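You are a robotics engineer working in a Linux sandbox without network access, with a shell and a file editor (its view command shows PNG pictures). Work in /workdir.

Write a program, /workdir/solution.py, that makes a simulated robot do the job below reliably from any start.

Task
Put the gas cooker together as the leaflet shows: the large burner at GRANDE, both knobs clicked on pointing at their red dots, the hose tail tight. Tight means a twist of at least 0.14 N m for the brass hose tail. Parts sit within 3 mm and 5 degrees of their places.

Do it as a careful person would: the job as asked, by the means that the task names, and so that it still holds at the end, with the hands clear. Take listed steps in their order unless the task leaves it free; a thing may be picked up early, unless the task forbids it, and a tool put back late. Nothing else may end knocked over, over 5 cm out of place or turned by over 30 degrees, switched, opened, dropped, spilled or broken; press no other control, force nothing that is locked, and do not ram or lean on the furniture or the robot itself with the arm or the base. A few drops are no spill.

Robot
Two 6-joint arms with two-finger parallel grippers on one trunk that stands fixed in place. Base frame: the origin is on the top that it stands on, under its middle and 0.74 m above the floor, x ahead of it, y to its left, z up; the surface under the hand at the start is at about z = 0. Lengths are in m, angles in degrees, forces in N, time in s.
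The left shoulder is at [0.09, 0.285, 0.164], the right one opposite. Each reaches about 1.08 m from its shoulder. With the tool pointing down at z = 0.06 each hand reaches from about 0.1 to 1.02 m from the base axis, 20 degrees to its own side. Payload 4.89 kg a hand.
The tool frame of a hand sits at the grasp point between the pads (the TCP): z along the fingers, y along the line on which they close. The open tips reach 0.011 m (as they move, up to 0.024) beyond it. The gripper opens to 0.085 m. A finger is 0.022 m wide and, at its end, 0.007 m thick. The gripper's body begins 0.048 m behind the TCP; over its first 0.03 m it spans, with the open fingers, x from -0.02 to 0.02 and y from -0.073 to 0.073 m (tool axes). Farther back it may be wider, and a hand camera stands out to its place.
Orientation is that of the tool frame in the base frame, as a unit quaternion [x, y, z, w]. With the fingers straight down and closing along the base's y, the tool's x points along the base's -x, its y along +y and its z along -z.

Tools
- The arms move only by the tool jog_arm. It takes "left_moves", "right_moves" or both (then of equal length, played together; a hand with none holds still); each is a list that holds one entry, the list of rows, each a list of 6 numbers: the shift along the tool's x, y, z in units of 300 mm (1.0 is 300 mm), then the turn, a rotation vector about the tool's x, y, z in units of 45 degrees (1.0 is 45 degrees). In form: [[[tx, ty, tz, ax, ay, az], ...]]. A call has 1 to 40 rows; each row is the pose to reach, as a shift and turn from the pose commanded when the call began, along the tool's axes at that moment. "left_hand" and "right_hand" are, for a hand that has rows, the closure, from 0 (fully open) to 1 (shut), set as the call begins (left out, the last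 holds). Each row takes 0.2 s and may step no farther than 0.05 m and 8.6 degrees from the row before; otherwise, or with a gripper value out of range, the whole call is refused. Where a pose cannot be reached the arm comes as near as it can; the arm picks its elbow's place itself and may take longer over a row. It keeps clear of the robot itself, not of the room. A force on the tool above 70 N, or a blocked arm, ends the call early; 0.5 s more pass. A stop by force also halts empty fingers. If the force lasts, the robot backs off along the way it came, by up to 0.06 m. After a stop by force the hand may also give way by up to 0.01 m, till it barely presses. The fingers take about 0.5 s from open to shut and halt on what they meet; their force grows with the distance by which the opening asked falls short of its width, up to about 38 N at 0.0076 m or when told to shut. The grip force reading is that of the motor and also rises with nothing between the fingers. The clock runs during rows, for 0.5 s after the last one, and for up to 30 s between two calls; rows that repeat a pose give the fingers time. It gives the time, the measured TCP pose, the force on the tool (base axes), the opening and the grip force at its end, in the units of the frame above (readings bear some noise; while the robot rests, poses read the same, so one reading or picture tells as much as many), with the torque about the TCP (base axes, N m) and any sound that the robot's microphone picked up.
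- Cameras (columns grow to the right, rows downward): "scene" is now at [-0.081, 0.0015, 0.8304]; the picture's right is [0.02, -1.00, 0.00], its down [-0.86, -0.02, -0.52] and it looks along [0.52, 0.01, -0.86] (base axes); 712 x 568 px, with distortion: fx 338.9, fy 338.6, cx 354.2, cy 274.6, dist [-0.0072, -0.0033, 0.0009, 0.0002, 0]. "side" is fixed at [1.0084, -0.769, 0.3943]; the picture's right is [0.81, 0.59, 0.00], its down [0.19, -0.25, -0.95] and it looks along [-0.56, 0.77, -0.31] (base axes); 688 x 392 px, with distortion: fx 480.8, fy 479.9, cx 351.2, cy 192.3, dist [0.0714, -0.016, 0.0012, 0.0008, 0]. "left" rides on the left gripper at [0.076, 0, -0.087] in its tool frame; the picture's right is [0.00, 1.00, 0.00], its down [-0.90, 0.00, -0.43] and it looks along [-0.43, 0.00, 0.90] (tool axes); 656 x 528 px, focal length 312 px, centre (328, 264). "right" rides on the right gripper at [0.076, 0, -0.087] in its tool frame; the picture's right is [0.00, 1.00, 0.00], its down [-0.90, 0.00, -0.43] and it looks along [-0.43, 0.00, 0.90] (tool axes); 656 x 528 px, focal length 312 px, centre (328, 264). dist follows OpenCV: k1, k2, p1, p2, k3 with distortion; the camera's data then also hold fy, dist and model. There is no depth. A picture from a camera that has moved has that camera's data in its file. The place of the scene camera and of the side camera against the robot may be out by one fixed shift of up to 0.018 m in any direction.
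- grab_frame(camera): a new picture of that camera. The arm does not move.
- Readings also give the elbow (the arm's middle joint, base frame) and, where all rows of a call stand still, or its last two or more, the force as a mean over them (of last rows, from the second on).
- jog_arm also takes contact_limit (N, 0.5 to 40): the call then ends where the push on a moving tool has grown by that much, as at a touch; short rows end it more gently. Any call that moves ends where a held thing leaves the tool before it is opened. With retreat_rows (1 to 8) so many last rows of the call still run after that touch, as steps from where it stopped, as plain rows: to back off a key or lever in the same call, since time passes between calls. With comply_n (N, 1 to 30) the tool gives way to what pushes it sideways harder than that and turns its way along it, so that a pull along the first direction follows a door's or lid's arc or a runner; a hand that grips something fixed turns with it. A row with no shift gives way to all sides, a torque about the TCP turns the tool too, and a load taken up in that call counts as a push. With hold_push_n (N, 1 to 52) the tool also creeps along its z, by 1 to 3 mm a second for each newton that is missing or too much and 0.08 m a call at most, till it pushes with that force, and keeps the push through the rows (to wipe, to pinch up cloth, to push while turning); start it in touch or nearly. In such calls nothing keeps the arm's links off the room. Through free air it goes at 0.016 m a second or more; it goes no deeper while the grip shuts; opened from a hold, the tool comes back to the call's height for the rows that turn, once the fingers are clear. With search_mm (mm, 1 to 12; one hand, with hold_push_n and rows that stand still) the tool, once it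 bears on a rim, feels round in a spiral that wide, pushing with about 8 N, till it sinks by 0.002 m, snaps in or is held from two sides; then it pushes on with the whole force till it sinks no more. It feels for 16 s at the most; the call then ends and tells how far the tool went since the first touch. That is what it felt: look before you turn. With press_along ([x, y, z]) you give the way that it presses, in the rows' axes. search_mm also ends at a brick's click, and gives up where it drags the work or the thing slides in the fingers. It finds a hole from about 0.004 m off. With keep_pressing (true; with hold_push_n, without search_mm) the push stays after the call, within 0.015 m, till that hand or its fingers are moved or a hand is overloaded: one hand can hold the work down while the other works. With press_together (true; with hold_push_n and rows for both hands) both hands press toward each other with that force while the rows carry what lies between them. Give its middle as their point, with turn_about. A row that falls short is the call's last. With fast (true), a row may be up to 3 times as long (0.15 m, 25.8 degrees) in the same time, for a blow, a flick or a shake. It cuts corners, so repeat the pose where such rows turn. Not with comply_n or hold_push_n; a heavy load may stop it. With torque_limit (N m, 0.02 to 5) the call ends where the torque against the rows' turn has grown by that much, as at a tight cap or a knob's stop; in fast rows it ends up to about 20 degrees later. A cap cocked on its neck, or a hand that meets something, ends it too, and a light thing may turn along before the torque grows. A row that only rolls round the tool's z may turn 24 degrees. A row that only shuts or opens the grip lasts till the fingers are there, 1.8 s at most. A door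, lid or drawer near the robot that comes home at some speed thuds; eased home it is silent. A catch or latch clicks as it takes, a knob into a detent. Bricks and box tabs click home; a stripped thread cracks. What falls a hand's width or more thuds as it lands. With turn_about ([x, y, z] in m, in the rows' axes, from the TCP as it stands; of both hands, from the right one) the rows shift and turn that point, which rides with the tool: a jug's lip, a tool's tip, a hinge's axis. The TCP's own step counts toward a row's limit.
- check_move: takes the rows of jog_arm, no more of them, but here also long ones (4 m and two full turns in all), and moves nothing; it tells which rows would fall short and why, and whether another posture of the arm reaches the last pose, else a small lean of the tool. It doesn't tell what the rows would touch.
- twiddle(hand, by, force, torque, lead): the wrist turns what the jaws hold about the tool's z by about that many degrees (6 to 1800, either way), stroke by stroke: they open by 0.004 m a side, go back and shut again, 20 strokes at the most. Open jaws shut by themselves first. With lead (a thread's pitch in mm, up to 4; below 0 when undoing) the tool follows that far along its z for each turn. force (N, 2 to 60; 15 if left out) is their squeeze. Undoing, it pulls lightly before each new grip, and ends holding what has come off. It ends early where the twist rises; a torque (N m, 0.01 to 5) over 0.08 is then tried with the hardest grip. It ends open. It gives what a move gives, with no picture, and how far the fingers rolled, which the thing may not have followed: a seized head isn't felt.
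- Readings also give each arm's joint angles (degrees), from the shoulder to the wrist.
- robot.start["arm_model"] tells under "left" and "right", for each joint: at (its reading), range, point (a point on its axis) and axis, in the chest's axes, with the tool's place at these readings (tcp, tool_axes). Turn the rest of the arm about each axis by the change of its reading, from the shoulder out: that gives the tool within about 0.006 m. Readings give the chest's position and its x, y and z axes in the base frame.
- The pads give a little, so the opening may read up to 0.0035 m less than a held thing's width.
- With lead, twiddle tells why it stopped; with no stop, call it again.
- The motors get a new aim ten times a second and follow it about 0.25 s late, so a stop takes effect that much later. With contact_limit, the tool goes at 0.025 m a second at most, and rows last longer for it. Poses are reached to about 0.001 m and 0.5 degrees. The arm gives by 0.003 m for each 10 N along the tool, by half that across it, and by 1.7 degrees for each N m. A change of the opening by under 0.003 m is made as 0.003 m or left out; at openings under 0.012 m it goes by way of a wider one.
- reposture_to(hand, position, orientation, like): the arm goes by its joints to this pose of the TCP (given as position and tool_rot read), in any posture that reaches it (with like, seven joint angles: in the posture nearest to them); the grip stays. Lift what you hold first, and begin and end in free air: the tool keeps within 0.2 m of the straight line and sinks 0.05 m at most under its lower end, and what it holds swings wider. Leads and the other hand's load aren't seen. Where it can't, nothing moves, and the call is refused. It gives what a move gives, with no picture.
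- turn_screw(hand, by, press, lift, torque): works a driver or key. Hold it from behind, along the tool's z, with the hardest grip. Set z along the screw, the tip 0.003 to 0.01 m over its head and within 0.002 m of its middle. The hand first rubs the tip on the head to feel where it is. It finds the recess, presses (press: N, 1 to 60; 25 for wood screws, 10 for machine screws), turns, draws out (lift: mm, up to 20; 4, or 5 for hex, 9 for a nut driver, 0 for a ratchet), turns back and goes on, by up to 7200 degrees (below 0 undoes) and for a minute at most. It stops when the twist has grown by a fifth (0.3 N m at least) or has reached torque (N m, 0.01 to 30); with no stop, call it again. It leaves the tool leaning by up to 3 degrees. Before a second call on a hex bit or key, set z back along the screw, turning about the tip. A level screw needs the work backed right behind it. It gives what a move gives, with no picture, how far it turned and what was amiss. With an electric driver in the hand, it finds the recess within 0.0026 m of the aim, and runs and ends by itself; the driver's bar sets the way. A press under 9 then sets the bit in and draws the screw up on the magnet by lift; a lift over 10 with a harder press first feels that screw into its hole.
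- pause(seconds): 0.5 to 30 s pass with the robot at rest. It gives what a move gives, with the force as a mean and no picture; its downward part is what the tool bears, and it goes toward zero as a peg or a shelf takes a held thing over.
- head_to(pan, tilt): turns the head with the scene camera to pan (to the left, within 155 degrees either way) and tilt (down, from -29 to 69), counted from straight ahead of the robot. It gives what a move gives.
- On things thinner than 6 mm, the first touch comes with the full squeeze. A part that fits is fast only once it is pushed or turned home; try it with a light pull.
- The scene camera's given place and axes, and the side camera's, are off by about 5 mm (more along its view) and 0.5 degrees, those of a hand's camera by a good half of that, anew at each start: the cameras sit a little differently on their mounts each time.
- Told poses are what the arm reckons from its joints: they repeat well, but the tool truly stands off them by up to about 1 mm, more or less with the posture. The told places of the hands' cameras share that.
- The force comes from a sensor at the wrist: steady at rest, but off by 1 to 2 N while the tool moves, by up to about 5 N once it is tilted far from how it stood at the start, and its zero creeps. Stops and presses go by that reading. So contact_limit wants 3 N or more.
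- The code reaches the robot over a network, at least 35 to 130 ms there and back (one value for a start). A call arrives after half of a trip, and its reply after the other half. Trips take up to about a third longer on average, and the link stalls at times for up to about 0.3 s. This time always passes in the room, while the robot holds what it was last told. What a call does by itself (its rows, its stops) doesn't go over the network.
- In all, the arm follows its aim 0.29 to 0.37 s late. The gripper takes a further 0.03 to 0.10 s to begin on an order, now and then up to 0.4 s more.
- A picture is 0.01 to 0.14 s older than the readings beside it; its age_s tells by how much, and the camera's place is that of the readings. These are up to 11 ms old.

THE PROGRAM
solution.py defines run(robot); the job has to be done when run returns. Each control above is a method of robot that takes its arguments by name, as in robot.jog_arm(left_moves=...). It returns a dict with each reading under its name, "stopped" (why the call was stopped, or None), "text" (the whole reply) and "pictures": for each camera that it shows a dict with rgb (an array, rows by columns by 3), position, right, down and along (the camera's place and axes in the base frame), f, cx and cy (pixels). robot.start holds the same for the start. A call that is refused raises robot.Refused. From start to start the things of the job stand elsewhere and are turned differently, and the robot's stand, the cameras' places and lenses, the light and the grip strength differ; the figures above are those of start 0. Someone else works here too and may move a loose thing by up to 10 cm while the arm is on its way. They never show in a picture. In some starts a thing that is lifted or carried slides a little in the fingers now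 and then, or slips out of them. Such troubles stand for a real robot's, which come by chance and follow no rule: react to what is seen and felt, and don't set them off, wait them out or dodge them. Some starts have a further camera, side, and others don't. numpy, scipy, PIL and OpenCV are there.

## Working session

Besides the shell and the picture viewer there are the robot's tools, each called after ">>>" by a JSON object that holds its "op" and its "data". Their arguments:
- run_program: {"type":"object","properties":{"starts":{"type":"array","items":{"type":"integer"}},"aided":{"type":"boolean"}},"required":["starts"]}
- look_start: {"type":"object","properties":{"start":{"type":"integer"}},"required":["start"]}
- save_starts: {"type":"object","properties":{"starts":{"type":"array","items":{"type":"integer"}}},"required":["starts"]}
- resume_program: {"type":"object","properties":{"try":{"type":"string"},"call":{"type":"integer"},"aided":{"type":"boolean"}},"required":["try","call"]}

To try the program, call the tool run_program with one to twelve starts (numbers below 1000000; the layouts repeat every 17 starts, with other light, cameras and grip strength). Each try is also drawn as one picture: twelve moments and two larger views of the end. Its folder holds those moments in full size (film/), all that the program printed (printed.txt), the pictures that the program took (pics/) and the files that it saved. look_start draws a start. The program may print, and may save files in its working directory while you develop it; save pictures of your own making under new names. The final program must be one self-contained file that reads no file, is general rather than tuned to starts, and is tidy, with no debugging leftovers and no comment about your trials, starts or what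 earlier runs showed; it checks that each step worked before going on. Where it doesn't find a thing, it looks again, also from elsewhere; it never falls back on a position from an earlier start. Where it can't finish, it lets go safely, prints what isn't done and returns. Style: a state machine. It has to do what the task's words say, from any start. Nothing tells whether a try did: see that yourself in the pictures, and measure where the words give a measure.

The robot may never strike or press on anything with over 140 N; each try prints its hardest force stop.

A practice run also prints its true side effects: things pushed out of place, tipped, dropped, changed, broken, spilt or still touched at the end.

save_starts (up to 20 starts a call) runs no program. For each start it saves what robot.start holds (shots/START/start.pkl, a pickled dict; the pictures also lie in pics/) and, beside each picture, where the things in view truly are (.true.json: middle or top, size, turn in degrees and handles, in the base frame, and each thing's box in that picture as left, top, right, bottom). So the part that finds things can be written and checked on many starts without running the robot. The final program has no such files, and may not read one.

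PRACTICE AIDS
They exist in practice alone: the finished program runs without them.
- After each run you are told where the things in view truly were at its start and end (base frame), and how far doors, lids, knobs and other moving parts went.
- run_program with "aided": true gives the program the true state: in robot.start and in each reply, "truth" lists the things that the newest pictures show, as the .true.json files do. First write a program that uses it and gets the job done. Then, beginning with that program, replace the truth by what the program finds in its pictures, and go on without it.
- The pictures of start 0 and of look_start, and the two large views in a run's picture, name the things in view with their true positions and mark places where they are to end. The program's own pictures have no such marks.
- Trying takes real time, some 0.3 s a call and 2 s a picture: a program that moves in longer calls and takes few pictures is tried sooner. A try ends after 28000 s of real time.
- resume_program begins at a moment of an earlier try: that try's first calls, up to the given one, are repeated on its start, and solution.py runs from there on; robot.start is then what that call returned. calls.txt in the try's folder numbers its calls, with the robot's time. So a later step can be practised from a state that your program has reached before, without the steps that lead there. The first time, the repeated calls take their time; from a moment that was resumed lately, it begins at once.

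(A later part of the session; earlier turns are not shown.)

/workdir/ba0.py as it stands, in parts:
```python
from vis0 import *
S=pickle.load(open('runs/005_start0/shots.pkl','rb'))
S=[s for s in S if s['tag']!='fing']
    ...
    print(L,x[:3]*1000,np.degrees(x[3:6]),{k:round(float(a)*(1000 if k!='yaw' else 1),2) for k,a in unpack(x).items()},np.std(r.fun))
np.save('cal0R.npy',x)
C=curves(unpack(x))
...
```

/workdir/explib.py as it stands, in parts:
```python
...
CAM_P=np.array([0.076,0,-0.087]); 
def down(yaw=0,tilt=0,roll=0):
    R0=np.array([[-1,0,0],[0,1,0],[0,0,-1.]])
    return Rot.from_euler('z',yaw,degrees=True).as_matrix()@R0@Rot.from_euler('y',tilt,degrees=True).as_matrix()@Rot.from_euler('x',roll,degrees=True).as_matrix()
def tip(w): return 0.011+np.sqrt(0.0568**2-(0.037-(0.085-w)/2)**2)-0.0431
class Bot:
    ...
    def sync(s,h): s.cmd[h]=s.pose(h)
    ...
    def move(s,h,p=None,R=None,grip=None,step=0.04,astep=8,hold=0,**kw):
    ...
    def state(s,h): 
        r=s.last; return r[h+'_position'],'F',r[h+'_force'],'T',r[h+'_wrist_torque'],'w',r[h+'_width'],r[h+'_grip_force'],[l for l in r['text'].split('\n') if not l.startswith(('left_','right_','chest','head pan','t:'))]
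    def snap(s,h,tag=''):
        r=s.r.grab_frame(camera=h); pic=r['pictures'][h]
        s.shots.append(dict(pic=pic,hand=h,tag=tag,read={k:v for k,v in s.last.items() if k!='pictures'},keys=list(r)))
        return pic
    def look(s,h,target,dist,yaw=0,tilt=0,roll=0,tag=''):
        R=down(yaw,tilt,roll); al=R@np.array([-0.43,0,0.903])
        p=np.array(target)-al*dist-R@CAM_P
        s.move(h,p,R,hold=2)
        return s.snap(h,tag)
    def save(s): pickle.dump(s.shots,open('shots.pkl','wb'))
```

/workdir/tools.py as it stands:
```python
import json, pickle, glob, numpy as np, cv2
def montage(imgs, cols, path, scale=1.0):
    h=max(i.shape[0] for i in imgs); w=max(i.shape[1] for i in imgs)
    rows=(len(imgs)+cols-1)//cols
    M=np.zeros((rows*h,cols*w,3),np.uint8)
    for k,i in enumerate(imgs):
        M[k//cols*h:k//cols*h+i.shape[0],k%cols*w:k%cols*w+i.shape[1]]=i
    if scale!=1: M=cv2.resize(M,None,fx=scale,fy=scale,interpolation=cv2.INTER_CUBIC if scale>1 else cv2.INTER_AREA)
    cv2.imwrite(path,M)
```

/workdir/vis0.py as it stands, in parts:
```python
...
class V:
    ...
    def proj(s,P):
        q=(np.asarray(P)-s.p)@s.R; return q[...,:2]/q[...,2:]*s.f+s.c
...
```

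```bash
cd /workdir; cp runs/008_start0/shots.pkl parts1.pkl; grep -v 'force on the tool changed' runs/008_start0/printed.txt | sed -E 's/"right joints allow[^"]*",? ?//; s/.hardest press[^]]*//' | cut -c1-210 | head -42; python3 -c "
from vis0 import *
S=pickle.load(open('parts1.pkl','rb'))
print([(i,s['tag']) for i,s in enumerate(S)])
a=[]
for s in S:
    if s['tag'].startswith('A ') or 'hover' in s['tag'] or 'side' in s['tag']:
        im=s['pic']['rgb'][130:410,188:468,::-1].copy(); cv2.putText(im,s['tag'],(5,20),0,0.6,(0,0,255),2); a.append(im)
montage(a[:21],7,'view/a.png')
"
```

```text
table -0.0006180298262783677
STOP stopped in row 10 (right hand): the arm was blocked (upper arm on something outside); the commanded pose is now the measured one []
STOP stopped in row 2 (right hand): the arm was blocked (upper arm on something outside); the commanded pose is now the measured one ['right hand out of reach, approached as far as the arm can: row 2 (row 2: jo
STOP stopped in row 15 (right hand): the arm was blocked (upper arm on something outside); the commanded pose is now the measured one ['right hand out of reach, approached as far as the arm can: row 15 (row 15:
STOP stopped in row 4 (right hand): the arm was blocked (upper arm on something outside); the commanded pose is now the measured one ['right hand out of reach, approached as far as the arm can: row 4 (row 4: jo
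STOP stopped in row 6 (right hand): the arm was blocked (upper arm on something outside); the commanded pose is now the measured one []
dish pick ([0.5717, -0.4388, 0.033], 'F', [0.3, 0.9, 0.2], 'T', [-0.16, 0.02, 0.01], 'w', 0.0048, 34.9, [])
dish touch ([0.4984, -0.161, 0.095], 'F', [-0.3, 0.5, 1.0], 'T', [-0.09, -0.05, -0.02], 'w', 0.0048)
dish push ([0.4985, -0.161, 0.095], 'F', [-2.3, -0.5, 9.1], 'T', [-0.05, 0.05, -0.02], 'w', 0.0048, 35.2, [])
head pick ([0.5342, -0.2766, 0.0339], 'F', [0.0, 0.2, -0.2], 'T', [-0.04, -0.03, 0.0], 'w', 0.0536, 37.6, [])
head touch ([0.4977, -0.1114, 0.0958], 'F', [0.2, 0.1, 0.9], 'T', [0.01, -0.03, -0.01], 'w', 0.0536)
head push ([0.4978, -0.1114, 0.0957], 'F', [-0.1, -0.5, 6.6], 'T', [0.01, 0.15, 0.01], 'w', 0.0536, 37.8, [])
ring pick ([0.4535, -0.2792, 0.0321], 'F', [-1.4, 2.3, 8.7], 'T', [0.23, 0.03, 0.03], 'w', 0.054, 38.2, [])
ring touch ([0.4992, -0.1107, 0.1119], 'F', [0.5, 0.9, 0.8], 'T', [-0.05, 0.05, 0.0], 'w', 0.054)
ring push ([0.4993, -0.1109, 0.1118], 'F', [-1.3, -0.8, 7.4], 'T', [-0.02, 0.1, 0.01], 'w', 0.054, 37.8, [])
cap pick ([0.2632, -0.309, 0.0219], 'F', [-1.9, 0.5, 7.6], 'T', [-0.08, -0.01, 0.0], 'w', 0.0556, 37.5, [])
STOP stopped in row 2 (right hand): the held thing left the tool; the commanded pose is now the measured one []
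cap touch ([0.5037, -0.1116, 0.1085], 'F', [-0.2, 0.3, 0.7], 'T', [-0.06, -0.06, -0.01], 'w', 0.0)
cap push ([0.5036, -0.1116, 0.1084], 'F', [0.2, -0.5, 7.0], 'T', [-0.05, -0.12, 0.0], 'w', 0.0, 28.0, [])
support pick ([0.4453, -0.3747, 0.0678], 'F', [-0.5, 0.2, 0.9], 'T', [0.01, -0.04, -0.02], 'w', 0.0048, 35.4, [])
support touch ([0.5223, -0.0841, 0.1307], 'F', [0.4, 0.0, -1.3], 'T', [0.0, -0.02, -0.01], 'w', 0.0048)
support push ([0.5219, -0.0841, 0.1299], 'F', [0.6, 0.1, 6.4], 'T', [-0.28, 0.14, -0.02], 'w', 0.0048, 35.5, [])
knob pick ([0.615, -0.2657, 0.037], 'F', [0.2, -0.1, 0.7], 'T', [0.01, 0.02, 0.0], 'w', 0.012, 38.2, [])
knob touch ([0.6038, -0.0621, 0.1022], 'F', [0.1, 0.0, 0.9], 'T', [0.01, -0.04, 0.01], 'w', 0.012)
knob push ([0.604, -0.062, 0.1021], 'F', [-0.7, -1.2, 15.3], 'T', [-0.07, 0.01, 0.01], 'w', 0.012, 37.4, [])
knob 25 ([0.6041, -0.062, 0.102], 'F', [-3.1, -2.1, 24.1], 'T', [-0.14, 0.08, 0.0], 'w', 0.012, 37.7, [])
knob 35 ([0.6039, -0.0623, 0.1009], 'F', [-9.1, -4.4, 35.7], 'T', [-0.1, 0.19, -0.03], 'w', 0.012, 37.3, ['heard: snap', ])
knob 50 ([0.6039, -0.0621, 0.0999], 'F', [-9.6, -5.5, 50.0], 'T', [-0.16, 0.24, -0.03], 'w', 0.012, 37.7, [])
STOP stopped in row 9 (right hand): the arm was blocked (upper arm on something outside); the commanded pose is now the measured one ['right hand out of reach, approached as far as the arm can: row 8 (row 8: jo
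STOP stopped in row 3 (right hand): the arm was blocked (upper arm on something outside); the commanded pose is now the measured one []
STOP stopped in row 2 (right hand): the arm was blocked (upper arm on something outside); the commanded pose is now the measured one []
tail pick ([0.608, 0.2535, 0.1602], 'F', [0.4, -0.4, -0.8], 'T', [0.06, 0.05, -0.01], 'w', 0.0, 30.7, ['the right upper arm leant on something, up to 6 N', ])
STOP stopped in row 5 (right hand): the arm was blocked (upper arm on something outside); the commanded pose is now the measured one []
STOP stopped in row 3 (right hand): the arm was blocked (upper arm on something outside); the commanded pose is now the measured one ['right hand out of reach, approached as far as the arm can: row 2 (row 2: jo
tail touch ([0.3757, 0.0991, 0.1016], 'F', [0.1, -0.4, 1.4], 'T', [0.02, 0.0, 0.0], 'w', 0.0)
tail push ([0.3757, 0.0991, 0.1016], 'F', [-0.6, -1.0, 3.2], 'T', [0.03, -0.01, 0.0], 'w', 0.0, 28.2, [])
([0.3757, 0.0991, 0.1016], 'F', [-0.1, -0.3, 0.8], 'T', [0.02, -0.03, 0.0], 'w', 0.0, 31.3, [])
([0.3757, 0.0991, 0.1016], 'F', [-0.1, -0.2, 0.7], 'T', [0.03, -0.02, 0.0], 'w', 0.0, 30.3, [])
([0.3757, 0.0991, 0.1016], 'F', [-0.1, -0.4, 0.7], 'T', [0.03, -0.04, 0.0], 'w', 0.0, 30.9, [])
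[(0, 'dish'), (1, 'dish'), (2, 'dish'), (3, 'dish'), (4, 'headL'), (5, 'headL'), (6, 'headL'), (7, 'headL'), (8, 'ringL'), (9, 'ringL'), (10, 'ringL'), (11, 'ringL'), (12, 'knob'), (13, 'knob'), (14, 'knob'), (15, 'knob'), (16, 'support'), (17, 'support'), (18, 'support'), (19, 'support'), (20, 'tail'), (21, 'tail'), (22, 'tail'), (23, 'tail'), (24, 'ringS'), (25, 'ringS'), (26, 'ringS'), (27, 'headS'), (28, 'headS'), (29, 'headS'), (30, 'dish hover'), (31, 'dish near'), (32, 'A dish'), (33, 'head hover'), (34, 'head near'), (35, 'A head'), (36, 'ring hover'), (37, 'ring near'), (38, 'A ring'), (39, 'capL side25'), (40, 'capL side55'), (41, 'cap hover'), (42, 'cap near'), (43, 'A cap'), (44, 'A cap'), (45, 'A cap'), (46, 'A cap'), (47, 'support hover'), (48, 'support near'), (49, 'A support'), (50, 'knob hover'), (51, 'knob near'), (52, 'A knob'), (53, 'A knob'), (54, 'A knob'), (55, 'tail hover'), (56, 'tail near'), (57, 'tw'), (58, 'tw'), (59, 'tw'), (60, 'A tail')]
```

View /workdir/view/a.png

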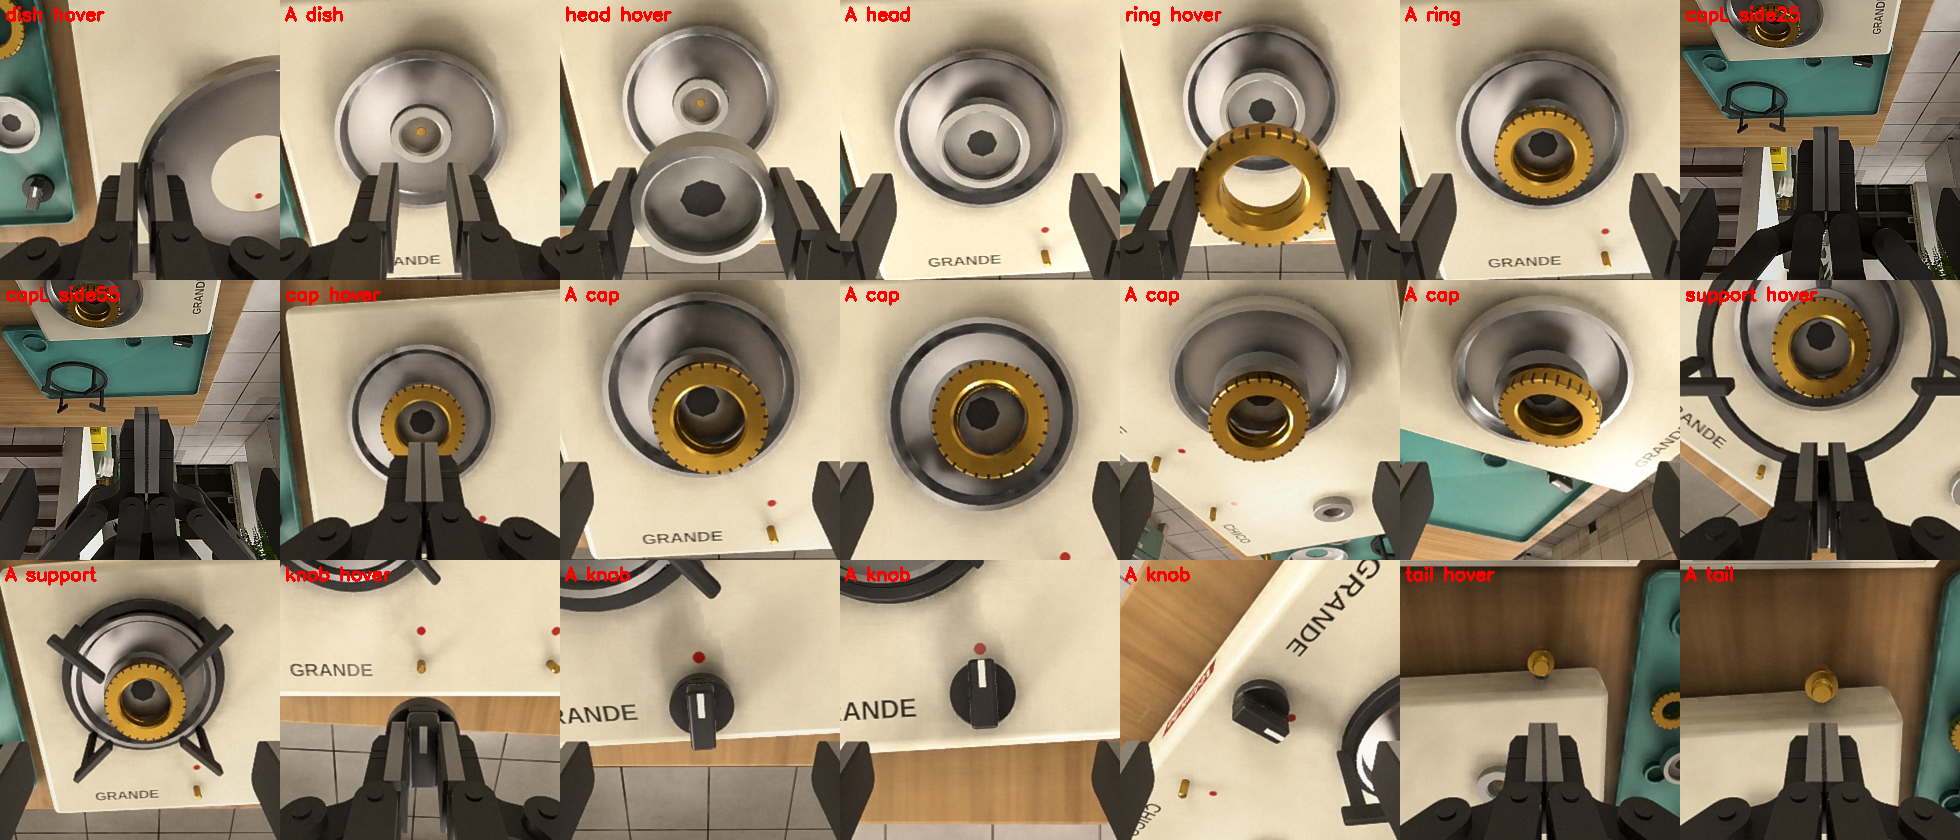

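```bash
cd /workdir; cat > rz.py <<'E'
from vis0 import *
S=pickle.load(open('parts1.pkl','rb')); S5=pickle.load(open('runs/005_start0/shots.pkl','rb'))
cal=np.load('cal0R.npy')[:6]
def energy(Vs,c,rs,zs,n=72):
    t=np.linspace(0,2*np.pi,n,endpoint=False); E=0
    Rr,Zz,Tt=np.meshgrid(rs,zs,t)
    P=np.stack([c[0]+Rr*np.cos(Tt),c[1]+Rr*np.sin(Tt),Zz],-1); T=np.stack([-np.sin(Tt),np.cos(Tt),0*Tt],-1)
    for v in Vs:
        u=v.proj(P); d=v.proj(P+1e-4*T)-u; d/=np.linalg.norm(d,axis=-1,keepdims=True); nn=np.stack([-d[...,1],d[...,0]],-1)
        f=lambda q:cv2.remap(v.img,q.reshape(len(zs),-1,2).astype(np.float32),None,cv2.INTER_CUBIC).reshape(len(zs),len(rs),n,3)
        g=np.linalg.norm(f(u+0.4*nn)-f(u-0.4*nn),axis=-1); E=E+np.sqrt(g).mean(-1)
    return E/len(Vs)
Rk=Rot.from_euler('z',93.47,degrees=True).as_matrix(); W=lambda x,y:(Rk@[x/1000,y/1000,0]+[0.51816,-0.02215,0])[:2]
jobs=[('dish',S[0:4],(0.573,-0.389),(44,55),(2,19)),('hole',S[0:4],(0.573,-0.389),(15,26),(0,17)),('headL',S[4:8],(0.535,-0.276),(18,29),(14,31)),('ringL',S[8:12],(0.453,-0.28),(12,29),(6,23)),('knob',S[12:16],(0.615,-0.266),(11,19),(1,18)),('support',S[16:20],(0.422,-0.401),(51,63),(0,17)),
 ('sockL',[s for s in S5 if s['tag']=='sockL'],W(-88,25),(9,22),(62,79)),('sockS',[s for s in S5 if s['tag']=='sockS'],W(88,25),(7,22),(62,79)),('inlet',[s for s in S5 if s['tag']=='inlet'],W(130,135),(3,13),(63,82)),('spin',[s for s in S5 if s['tag']=='spin'],W(45,-83),(1,6),(63,82))]
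from scipy.optimize import minimize
from scipy.ndimage import maximum_filter
ims=[]
for name,ss,c,rr,zz in jobs:
    Vs=[V(s['pic'],cal) for s in ss]; rs=np.arange(rr[0],rr[1],0.125)/1000; zs=np.arange(zz[1],zz[0],-0.125)/1000
    f=lambda d:-(np.sort(energy(Vs,np.array(c)+d/1000,rs[::2],zs[::3],36).ravel())[-12:]).mean()
    r=minimize(f,np.zeros(2),method='Nelder-Mead',options=dict(initial_simplex=[[0,0],[0.7,0],[0,0.7]],xatol=0.03,fatol=0.01)); c=np.array(c)+r.x/1000
    E=energy(Vs,c,rs,zs); pk=np.argwhere((E==maximum_filter(E,7))&(E>0.6*E.max()))
    print(name,r.x.round(2),c,[(round(rs[j]*1000,1),round(zs[i]*1000,1),round(float(E[i,j]),1)) for i,j in sorted(pk.tolist(),key=lambda p:-E[p[0],p[1]])[:6]].__repr__().replace('np.float64',''))
    im=cv2.resize(cv2.applyColorMap(np.uint8(255*(E/E.max())**1.5),cv2.COLORMAP_INFERNO),None,fx=2.5,fy=2.5)
    for x in range(rr[0],rr[1]):
        if x%2==0: cv2.putText(im,str(x),((x-rr[0])*20-6,im.shape[0]-4),0,0.35,(255,255,255))
        for z in range(zz[0]+1,zz[1]+1): cv2.circle(im,((x-rr[0])*20,(zz[1]-z)*20),0,(0,255,0))
    for z in range(zz[0]+1,zz[1],2): cv2.putText(im,str(z),(0,(zz[1]-z)*20+4),0,0.35,(255,255,255))
    cv2.putText(im,name,(30,15),0,0.5,(255,255,255)); ims.append(im)
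montage(ims,5,'view/a.png')
E
python3 rz.py
```

```text
dish [0.32 0.62] [ 0.5733 -0.3884] [((52.1), (15.9), 8.1), ((49.0), (15.6), 6.5), ((46.0), (5.8), 6.2), ((48.2), (18.4), 5.0)]
hole [0.27 0.57] [ 0.5733 -0.3884] [((19.8), (5.8), 7.8)]
headL [0.08 0.65] [ 0.5351 -0.2754] [((27.1), (28.1), 9.0), ((21.9), (27.0), 8.0), ((23.0), (28.0), 6.6), ((21.6), (29.0), 5.6)]
ringL [0.45 0.33] [ 0.4534 -0.2797] [((16.9), (17.6), 8.4), ((18.1), (19.1), 6.3), ((27.0), (18.4), 6.2), ((18.1), (7.0), 5.2), ((17.8), (9.9), 5.1), ((18.0), (8.8), 5.0)]
knob [-0.25  0.01] [ 0.6148 -0.266 ] [((16.0), (11.1), 5.2), ((15.8), (12.5), 4.9), ((16.4), (5.5), 4.6), ((15.4), (16.0), 3.8), ((16.9), (2.0), 3.4)]
support [-0.32  0.55] [ 0.4217 -0.4005] [((53.2), (6.8), 5.8), ((53.5), (11.0), 5.2), ((59.6), (11.0), 4.8), ((60.4), (9.5), 4.7), ((51.8), (13.8), 4.4), ((52.0), (13.1), 4.4)]
sockL [-0.02 -0.11] [ 0.4985 -0.1116] [((12.4), (72.5), 7.0), ((14.0), (74.1), 6.2), ((19.0), (73.5), 5.0), ((18.4), (74.2), 4.8)]
sockS [-0.    0.04] [0.4879 0.0642] [((9.4), (72.2), 7.7), ((11.0), (73.9), 6.3), ((19.1), (73.1), 5.2), ((18.4), (73.9), 5.1)]
inlet [1.95 0.09] [0.3775 0.0995] [((9.1), (68.1), 6.2), ((9.6), (67.5), 6.2), ((4.9), (78.0), 5.5), ((6.0), (75.9), 5.3), ((6.0), (68.6), 5.2), ((3.8), (63.2), 4.7)]
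spin [-0.12 -0.2 ] [0.5982 0.0276] [((3.0), (78.2), 7.1), ((2.0), (79.8), 5.8), ((3.0), (66.9), 5.3), ((1.1), (75.5), 4.4), ((3.1), (72.8), 4.4)]
```

View /workdir/view/a.png

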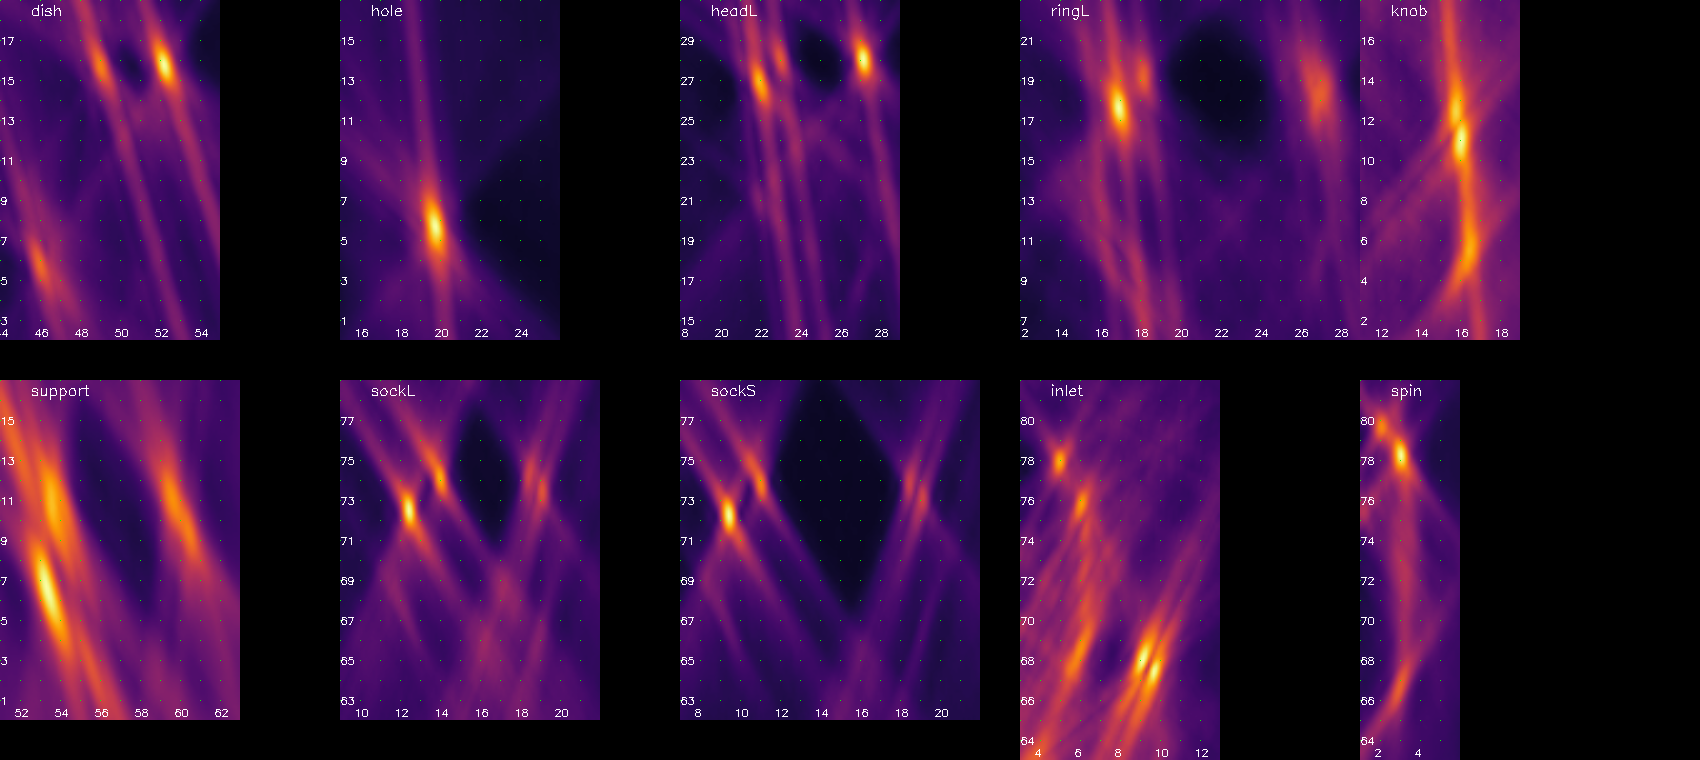

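```bash
cd /workdir; cat explib.py > solution.py; cat >> solution.py <<'E'
def run(robot):
    b=Bot(robot)
    Rk=Rot.from_euler('z',93.47,degrees=True).as_matrix()
    W=lambda x,y:(Rk@[x/1000,y/1000,0]+[0.51816,-0.02215,0])[:2]
    def views(h,name,p,d=0.15,vs=((0,0),(0,25),(70,-20),(-60,-20))):
        for y,t in vs: b.look(h,p,d+(0.02 if t<0 else 0),y,t,tag=name)
        b.move(h,b.cmd[h][0]+[0,0,0.05],down(0))
    def pick(h,name,xy,ztip,w,wopen,yaw,tilt=0):
        R=down(yaw,tilt); p=np.r_[xy,ztip]-R[:,2]*tip(w)
        b.move(h,p+[0,0,0.16],R,grip=wopen,hold=1); b.move(h,p+[0,0,0.03]); b.move(h,p,contact_limit=5,hold=1); b.snap(h,name+' pre')
        b.move(h,grip=0,hold=4); print(name,'pick',b.state(h)[:9]); b.snap(h,name+' gripped')
        b.move(h,p+[0,0,0.02],step=0.01); b.move(h,p+[0,0,0.16],hold=2); b.snap(h,name+' held')
        return p,R
    def side(h,name,R0):
        o='left' if h=='right' else 'right'; sg=1 if h=='right' else -1
        c=np.array([0.55,0,0.27]); b.look(o,c,0.27,-90*sg,-40); b.shots.pop()
        b.move(h,[0.5,-0.25*sg,0.25])
        for a in (25,55):
            R=Rot.from_euler('x',sg*a,degrees=True).as_matrix()@R0
            b.move(h,c-R@np.array([0,0,0.02]),R,hold=1); b.look(o,c,0.15,-90*sg,-40,tag=name+' side%d'%a)
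        b.look(o,c,0.27,-90*sg,-40); b.shots.pop(); b.move(o,[0.5,0.45*sg,0.3],down(0))
    h='left'; b.move('right',[0.5,-0.45,0.3],down(0))
    views(h,'tail',[0.627,0.278,0.025],0.155)
    views(h,'capS',[0.302,0.229,0.012],0.17,((0,25),(-90,10),(-130,0)))
    p,R=pick(h,'capS',(0.302,0.229),0.005,0.042,0.052,0,0); side(h,'capS',down(0,16))
    b.move(h,[0.5,0.48,0.15],down(0,16)); b.move(h,[0.5,0.48,0.05]); b.move(h,[0.5,0.48,0.02],contact_limit=4); print(b.state(h)[:3]); b.move(h,grip=0.06,hold=2); b.move(h,[0.5,0.48,0.15],down(0),grip=0.085)
    views(h,'capS flat',[0.503,0.48,0.01],0.15)
    b.move(h,[0.5,0.45,0.3],down(0))
    h='right'; b.move(h,[0.35,-0.32,0.2],down(0,15))
    p,R=pick(h,'capL',(0.258,-0.308),0.0035,0.056,0.07,0,15); side(h,'capL',down(0,15))
    b.move(h,[0.5,-0.56,0.15],down(0,15)); b.move(h,[0.5,-0.56,0.05]); b.move(h,[0.5,-0.56,0.015],contact_limit=4); print(b.state(h)[:3]); b.move(h,grip=0.07,hold=2); b.move(h,[0.5,-0.56,0.15],down(0),grip=0.085)
    views(h,'capL flat',[0.495,-0.56,0.01],0.15)
    b.move(h,[0.5,-0.45,0.3],down(0))
    h='left'
    pick(h,'tail',(0.627,0.278),0.008,0.023,0.04,0)
    p=np.r_[W(130,133),0.105]; R=down(-150)
    b.move(h,[0.5,0.2,0.2],down(-75)); b.move(h,np.r_[p[:2],0.19],R,hold=1); b.move(h,p+[0,0,0.015],hold=1); b.snap(h,'tail near')
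    b.move(h,p-[0,0,0.01],contact_limit=4,step=0.002); print('touch',b.state(h)); 
    b.move(h,hold=5,hold_push_n=6); b.sync(h); print('push',b.state(h)); b.snap(h,'tail on')
    for k in range(4):
        r=robot.twiddle(hand=h,by=900,force=20,torque=0.2,lead=1.5); b.last=r; b.sync(h); print(r['t'],b.state(h)); b.snap(h,'tw')
    b.move(h,b.cmd[h][0]+[0,0,0.1]); b.look(h,[*W(130,135),0.08],0.17,-150,tag='A tail')
    b.save()
E
```

```text
(no output)
```

>>> {"op": "run_program", "data": {"starts": [0]}}

```text
start 0: the program ran to its end; ended at 207 s after 117 calls; force stops 0; side effects: none; picture: runs/009_start0/film.png
truly, at the start (base frame, m): gas cooker body middle [0.502, -0.023, 0.04], turned 93.0 degrees; steel drip dish middle [0.573, -0.389, 0.01], turned 93.0 degrees; large burner head middle [0.535, -0.276, 0.017], turned 93.0 degrees; large brass flame ring middle [0.453, -0.28, 0.012], turned 93.0 degrees; large black burner cap middle [0.258, -0.308, 0.007], turned -151.0 degrees; black pan support middle [0.422, -0.401, 0.031], turned 93.0 degrees; steel drip dish middle [0.557, 0.34, 0.01], turned 90.0 degrees; small burner head middle [0.504, 0.243, 0.016], turned -57.0 degrees; small brass flame ring middle [0.443, 0.225, 0.012], turned 90.0 degrees; small black burner cap middle [0.302, 0.229, 0.009], turned 156.0 degrees; black pan support middle [0.405, 0.344, 0.031], turned 90.0 degrees; black cooker knob middle [0.615, -0.266, 0.015], turned 73.0 degrees; black cooker knob middle [0.605, 0.22, 0.015], turned 110.0 degrees; brass hose tail middle [0.627, 0.278, 0.023], turned 90.0 degrees; small burner tray middle [0.485, 0.3, 0.007], turned 90.0 degrees; gas cooker leaflet middle [0.182, -0.032, 0.133], turned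 85.0 degrees
truly, at the end (base frame, m): gas cooker body middle [0.502, -0.023, 0.04], turned 93.0 degrees; steel drip dish middle [0.573, -0.389, 0.01], turned 93.0 degrees; large burner head middle [0.535, -0.276, 0.017], turned 93.0 degrees; large brass flame ring middle [0.453, -0.28, 0.012], turned 93.0 degrees; large black burner cap middle [0.258, -0.308, 0.007], turned -151.0 degrees; black pan support middle [0.422, -0.401, 0.031], turned 93.0 degrees; steel drip dish middle [0.557, 0.34, 0.01], turned 90.0 degrees; small burner head middle [0.504, 0.243, 0.016], turned -57.0 degrees; small brass flame ring middle [0.443, 0.225, 0.012], turned 90.0 degrees; small black burner cap middle [0.494, 0.48, 0.007], turned 157.0 degrees; black pan support middle [0.397, 0.311, 0.031], turned 100.0 degrees; black cooker knob middle [0.615, -0.266, 0.015], turned 73.0 degrees; black cooker knob middle [0.605, 0.22, 0.015], turned 110.0 degrees; brass hose tail middle [0.378, 0.111, 0.019], turned -55.0 degrees; gas cooker leaflet middle [0.226, -0.045, 0.133], turned 96.0 degrees; small burner tray middle [0.485, 0.3, 0.007], turned 90.0 degrees
3019, 0.2285, 0.0279], 'F', [0.4, 0.2, 0.2], 'T', [-0.02, 0.04, 0.01], 'w', 0.042, 38.2, ["left joints allow a turn about the tool's z of: [180.0, -160.0]"])
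STOP stopped in row 1 (left hand): the force on the tool changed by as much as was asked; the commanded pose now lies on the row's line, as far along as the tool got []
([0.5, 0.4804, 0.0251], 'F', [0.7, -0.1, 1.4])
STOP stopped in row 1 (right hand): the force on the tool changed by as much as was asked; the commanded pose now lies on the row's line, as far along as the tool got []
capL pick ([0.2633, -0.308, 0.0443], 'F', [0.0, 0.1, -0.2], 'T', [-0.02, -0.02, -0.04], 'w', 0.0, 28.1, ["right joints allow a turn about the tool's z of: [180.0, -170.0]"])
STOP stopped in row 1 (right hand): the force on the tool changed by as much as was asked; the commanded pose now lies on the row's line, as far along as the tool got []
([0.4992, -0.5604, 0.0256], 'F', [0.3, 0.7, 0.8])
tail pick ([0.624, 0.276, 0.0333], 'F', [0.5, 0.2, 0.5], 'T', [0.0, 0.06, -0.01], 'w', 0.0229, 37.9, ["left joints allow a turn about the tool's z of: [170.0, -170.0]"])
STOP stopped in row 10 (left hand): the force on the tool changed by as much as was asked; the commanded pose now lies on the row's line, as far along as the tool got []
touch ([0.3724, 0.1004, 0.1072], 'F', [0.9, -0.2, 1.1], 'T', [0.03, 0.06, 0.0], 'w', 0.0229, 37.9, ["left joints allow a turn about the tool's z of: [50.0, -290.0]", "stopped in row 10 (left hand): the force on the tool changed by as much as was asked; the commanded pose now lies on the row's line, as far along as the tool got"])
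push ([0.3724, 0.1003, 0.1072], 'F', [-0.3, 0.2, 5.8], 'T', [0.09, 0.1, 0.0], 'w', 0.0229, 38.1, ["left joints allow a turn about the tool's z of: [50.0, -290.0]"])
192.6 ([0.3727, 0.1002, 0.1041], 'F', [0.5, -0.2, -0.1], 'T', [0.06, 0.08, 0.0], 'w', 0.0, 30.4, ['fingers rolled: 30.0', 'strokes: 1', 'stopped: the grip shut on nothing'])
195.0 ([0.3727, 0.1003, 0.1041], 'F', [0.3, -0.2, 0.1], 'T', [0.06, 0.05, -0.01], 'w', 0.0, 30.5, ['fingers rolled: 0.0', 'strokes: 0', 'stopped: the jaws are shut, and hold nothing'])
197.5 ([0.3727, 0.1003, 0.1041], 'F', [0.5, -0.3, 0.2], 'T', [0.07, 0.07, 0.0], 'w', 0.0, 30.7, ['fingers rolled: 0.0', 'strokes: 0', 'stopped: the jaws are shut, and hold nothing'])
200.0 ([0.3727, 0.1003, 0.1041], 'F', [0.3, -0.3, 0.0], 'T', [0.05, 0.05, 0.0], 'w', 0.0, 30.2, ['fingers rolled: 0.0', 'strokes: 0', 'stopped: the jaws are shut, and hold nothing'])
```

```bash
cd /workdir; cp runs/009_start0/shots.pkl parts2.pkl; head -5 runs/009_start0/printed.txt | cut -c1-220; python3 -c "
from vis0 import *
S=pickle.load(open('parts2.pkl','rb'))
print([(i,s['tag']) for i,s in enumerate(S)])
a=[]
for s in S:
    t=s['tag']
    if t=='tail' or t.startswith('capS') or t=='tail near':
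        cy=335 if ('pre' in t or 'held' in t or 'gripped' in t or 'near' in t) else 264
        im=s['pic']['rgb'][cy-70:cy+70,258:398,::-1].copy()
        if 'cap' in t: im=np.uint8(255*(im/255)**0.7)
        im=cv2.resize(im,(320,320),interpolation=cv2.INTER_CUBIC); cv2.putText(im,s['tag'],(5,20),0,0.6,(0,0,255),2); a.append(im)
montage(a[:18],6,'view/a.png')
"
```

```text
capS pick ([0.3019, 0.2285, 0.0279], 'F', [0.4, 0.2, 0.2], 'T', [-0.02, 0.04, 0.01], 'w', 0.042, 38.2, ["left joints allow a turn about the tool's z of: [180.0, -160.0]"])
STOP stopped in row 1 (left hand): the force on the tool changed by as much as was asked; the commanded pose now lies on the row's line, as far along as the tool got []
([0.5, 0.4804, 0.0251], 'F', [0.7, -0.1, 1.4])
STOP stopped in row 1 (right hand): the force on the tool changed by as much as was asked; the commanded pose now lies on the row's line, as far along as the tool got []
capL pick ([0.2633, -0.308, 0.0443], 'F', [0.0, 0.1, -0.2], 'T', [-0.02, -0.02, -0.04], 'w', 0.0, 28.1, ["right joints allow a turn about the tool's z of: [180.0, -170.0]"])
[(0, 'tail'), (1, 'tail'), (2, 'tail'), (3, 'tail'), (4, 'capS'), (5, 'capS'), (6, 'capS'), (7, 'capS pre'), (8, 'capS gripped'), (9, 'capS held'), (10, 'capS side25'), (11, 'capS side55'), (12, 'capS flat'), (13, 'capS flat'), (14, 'capS flat'), (15, 'capS flat'), (16, 'capL pre'), (17, 'capL gripped'), (18, 'capL held'), (19, 'capL side25'), (20, 'capL side55'), (21, 'capL flat'), (22, 'capL flat'), (23, 'capL flat'), (24, 'capL flat'), (25, 'tail pre'), (26, 'tail gripped'), (27, 'tail held'), (28, 'tail near'), (29, 'tail on'), (30, 'tw'), (31, 'tw'), (32, 'tw'), (33, 'tw'), (34, 'A tail')]
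```

View /workdir/view/a.png

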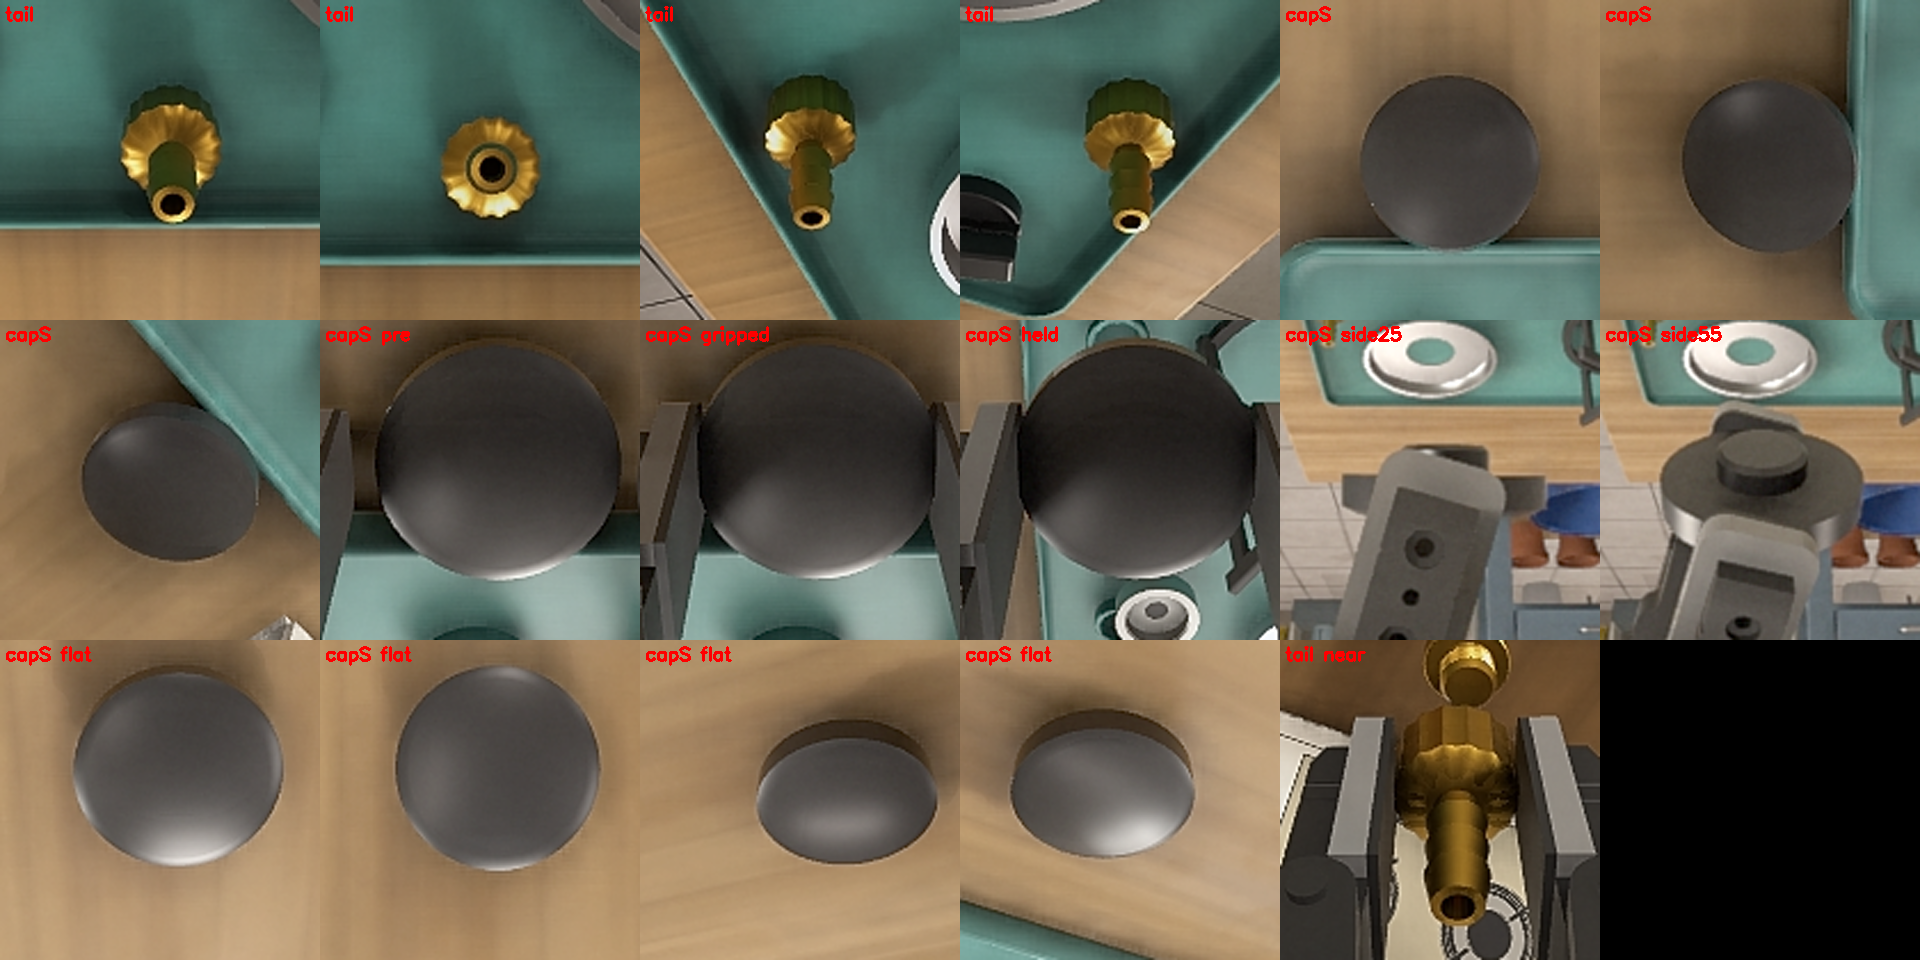

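```bash
cd /workdir; cat explib.py > solution.py; cat >> solution.py <<'E'
def run(robot):
    b=Bot(robot)
    def view(h,c,tilt,tag):
        b.sync(h); R=down(0,tilt); b.move(h,np.array(c)-R@CAM_P,R,hold=2); b.snap(h,tag)
    b.move('left',[0.5,0.5,0.33],down(0))
    for h,s in(('right',-1),('left',1)):
        view(h,(0.47,0.03*s,0.52),15,'mid'); view(h,(0.52,0.33*s,0.42),10,'far'); view(h,(0.36,0.36*s,0.42),15,'near')
        b.move(h,[0.5,0.5*s,0.33],down(0))
    b.save()
E
```

```text
(no output)
```

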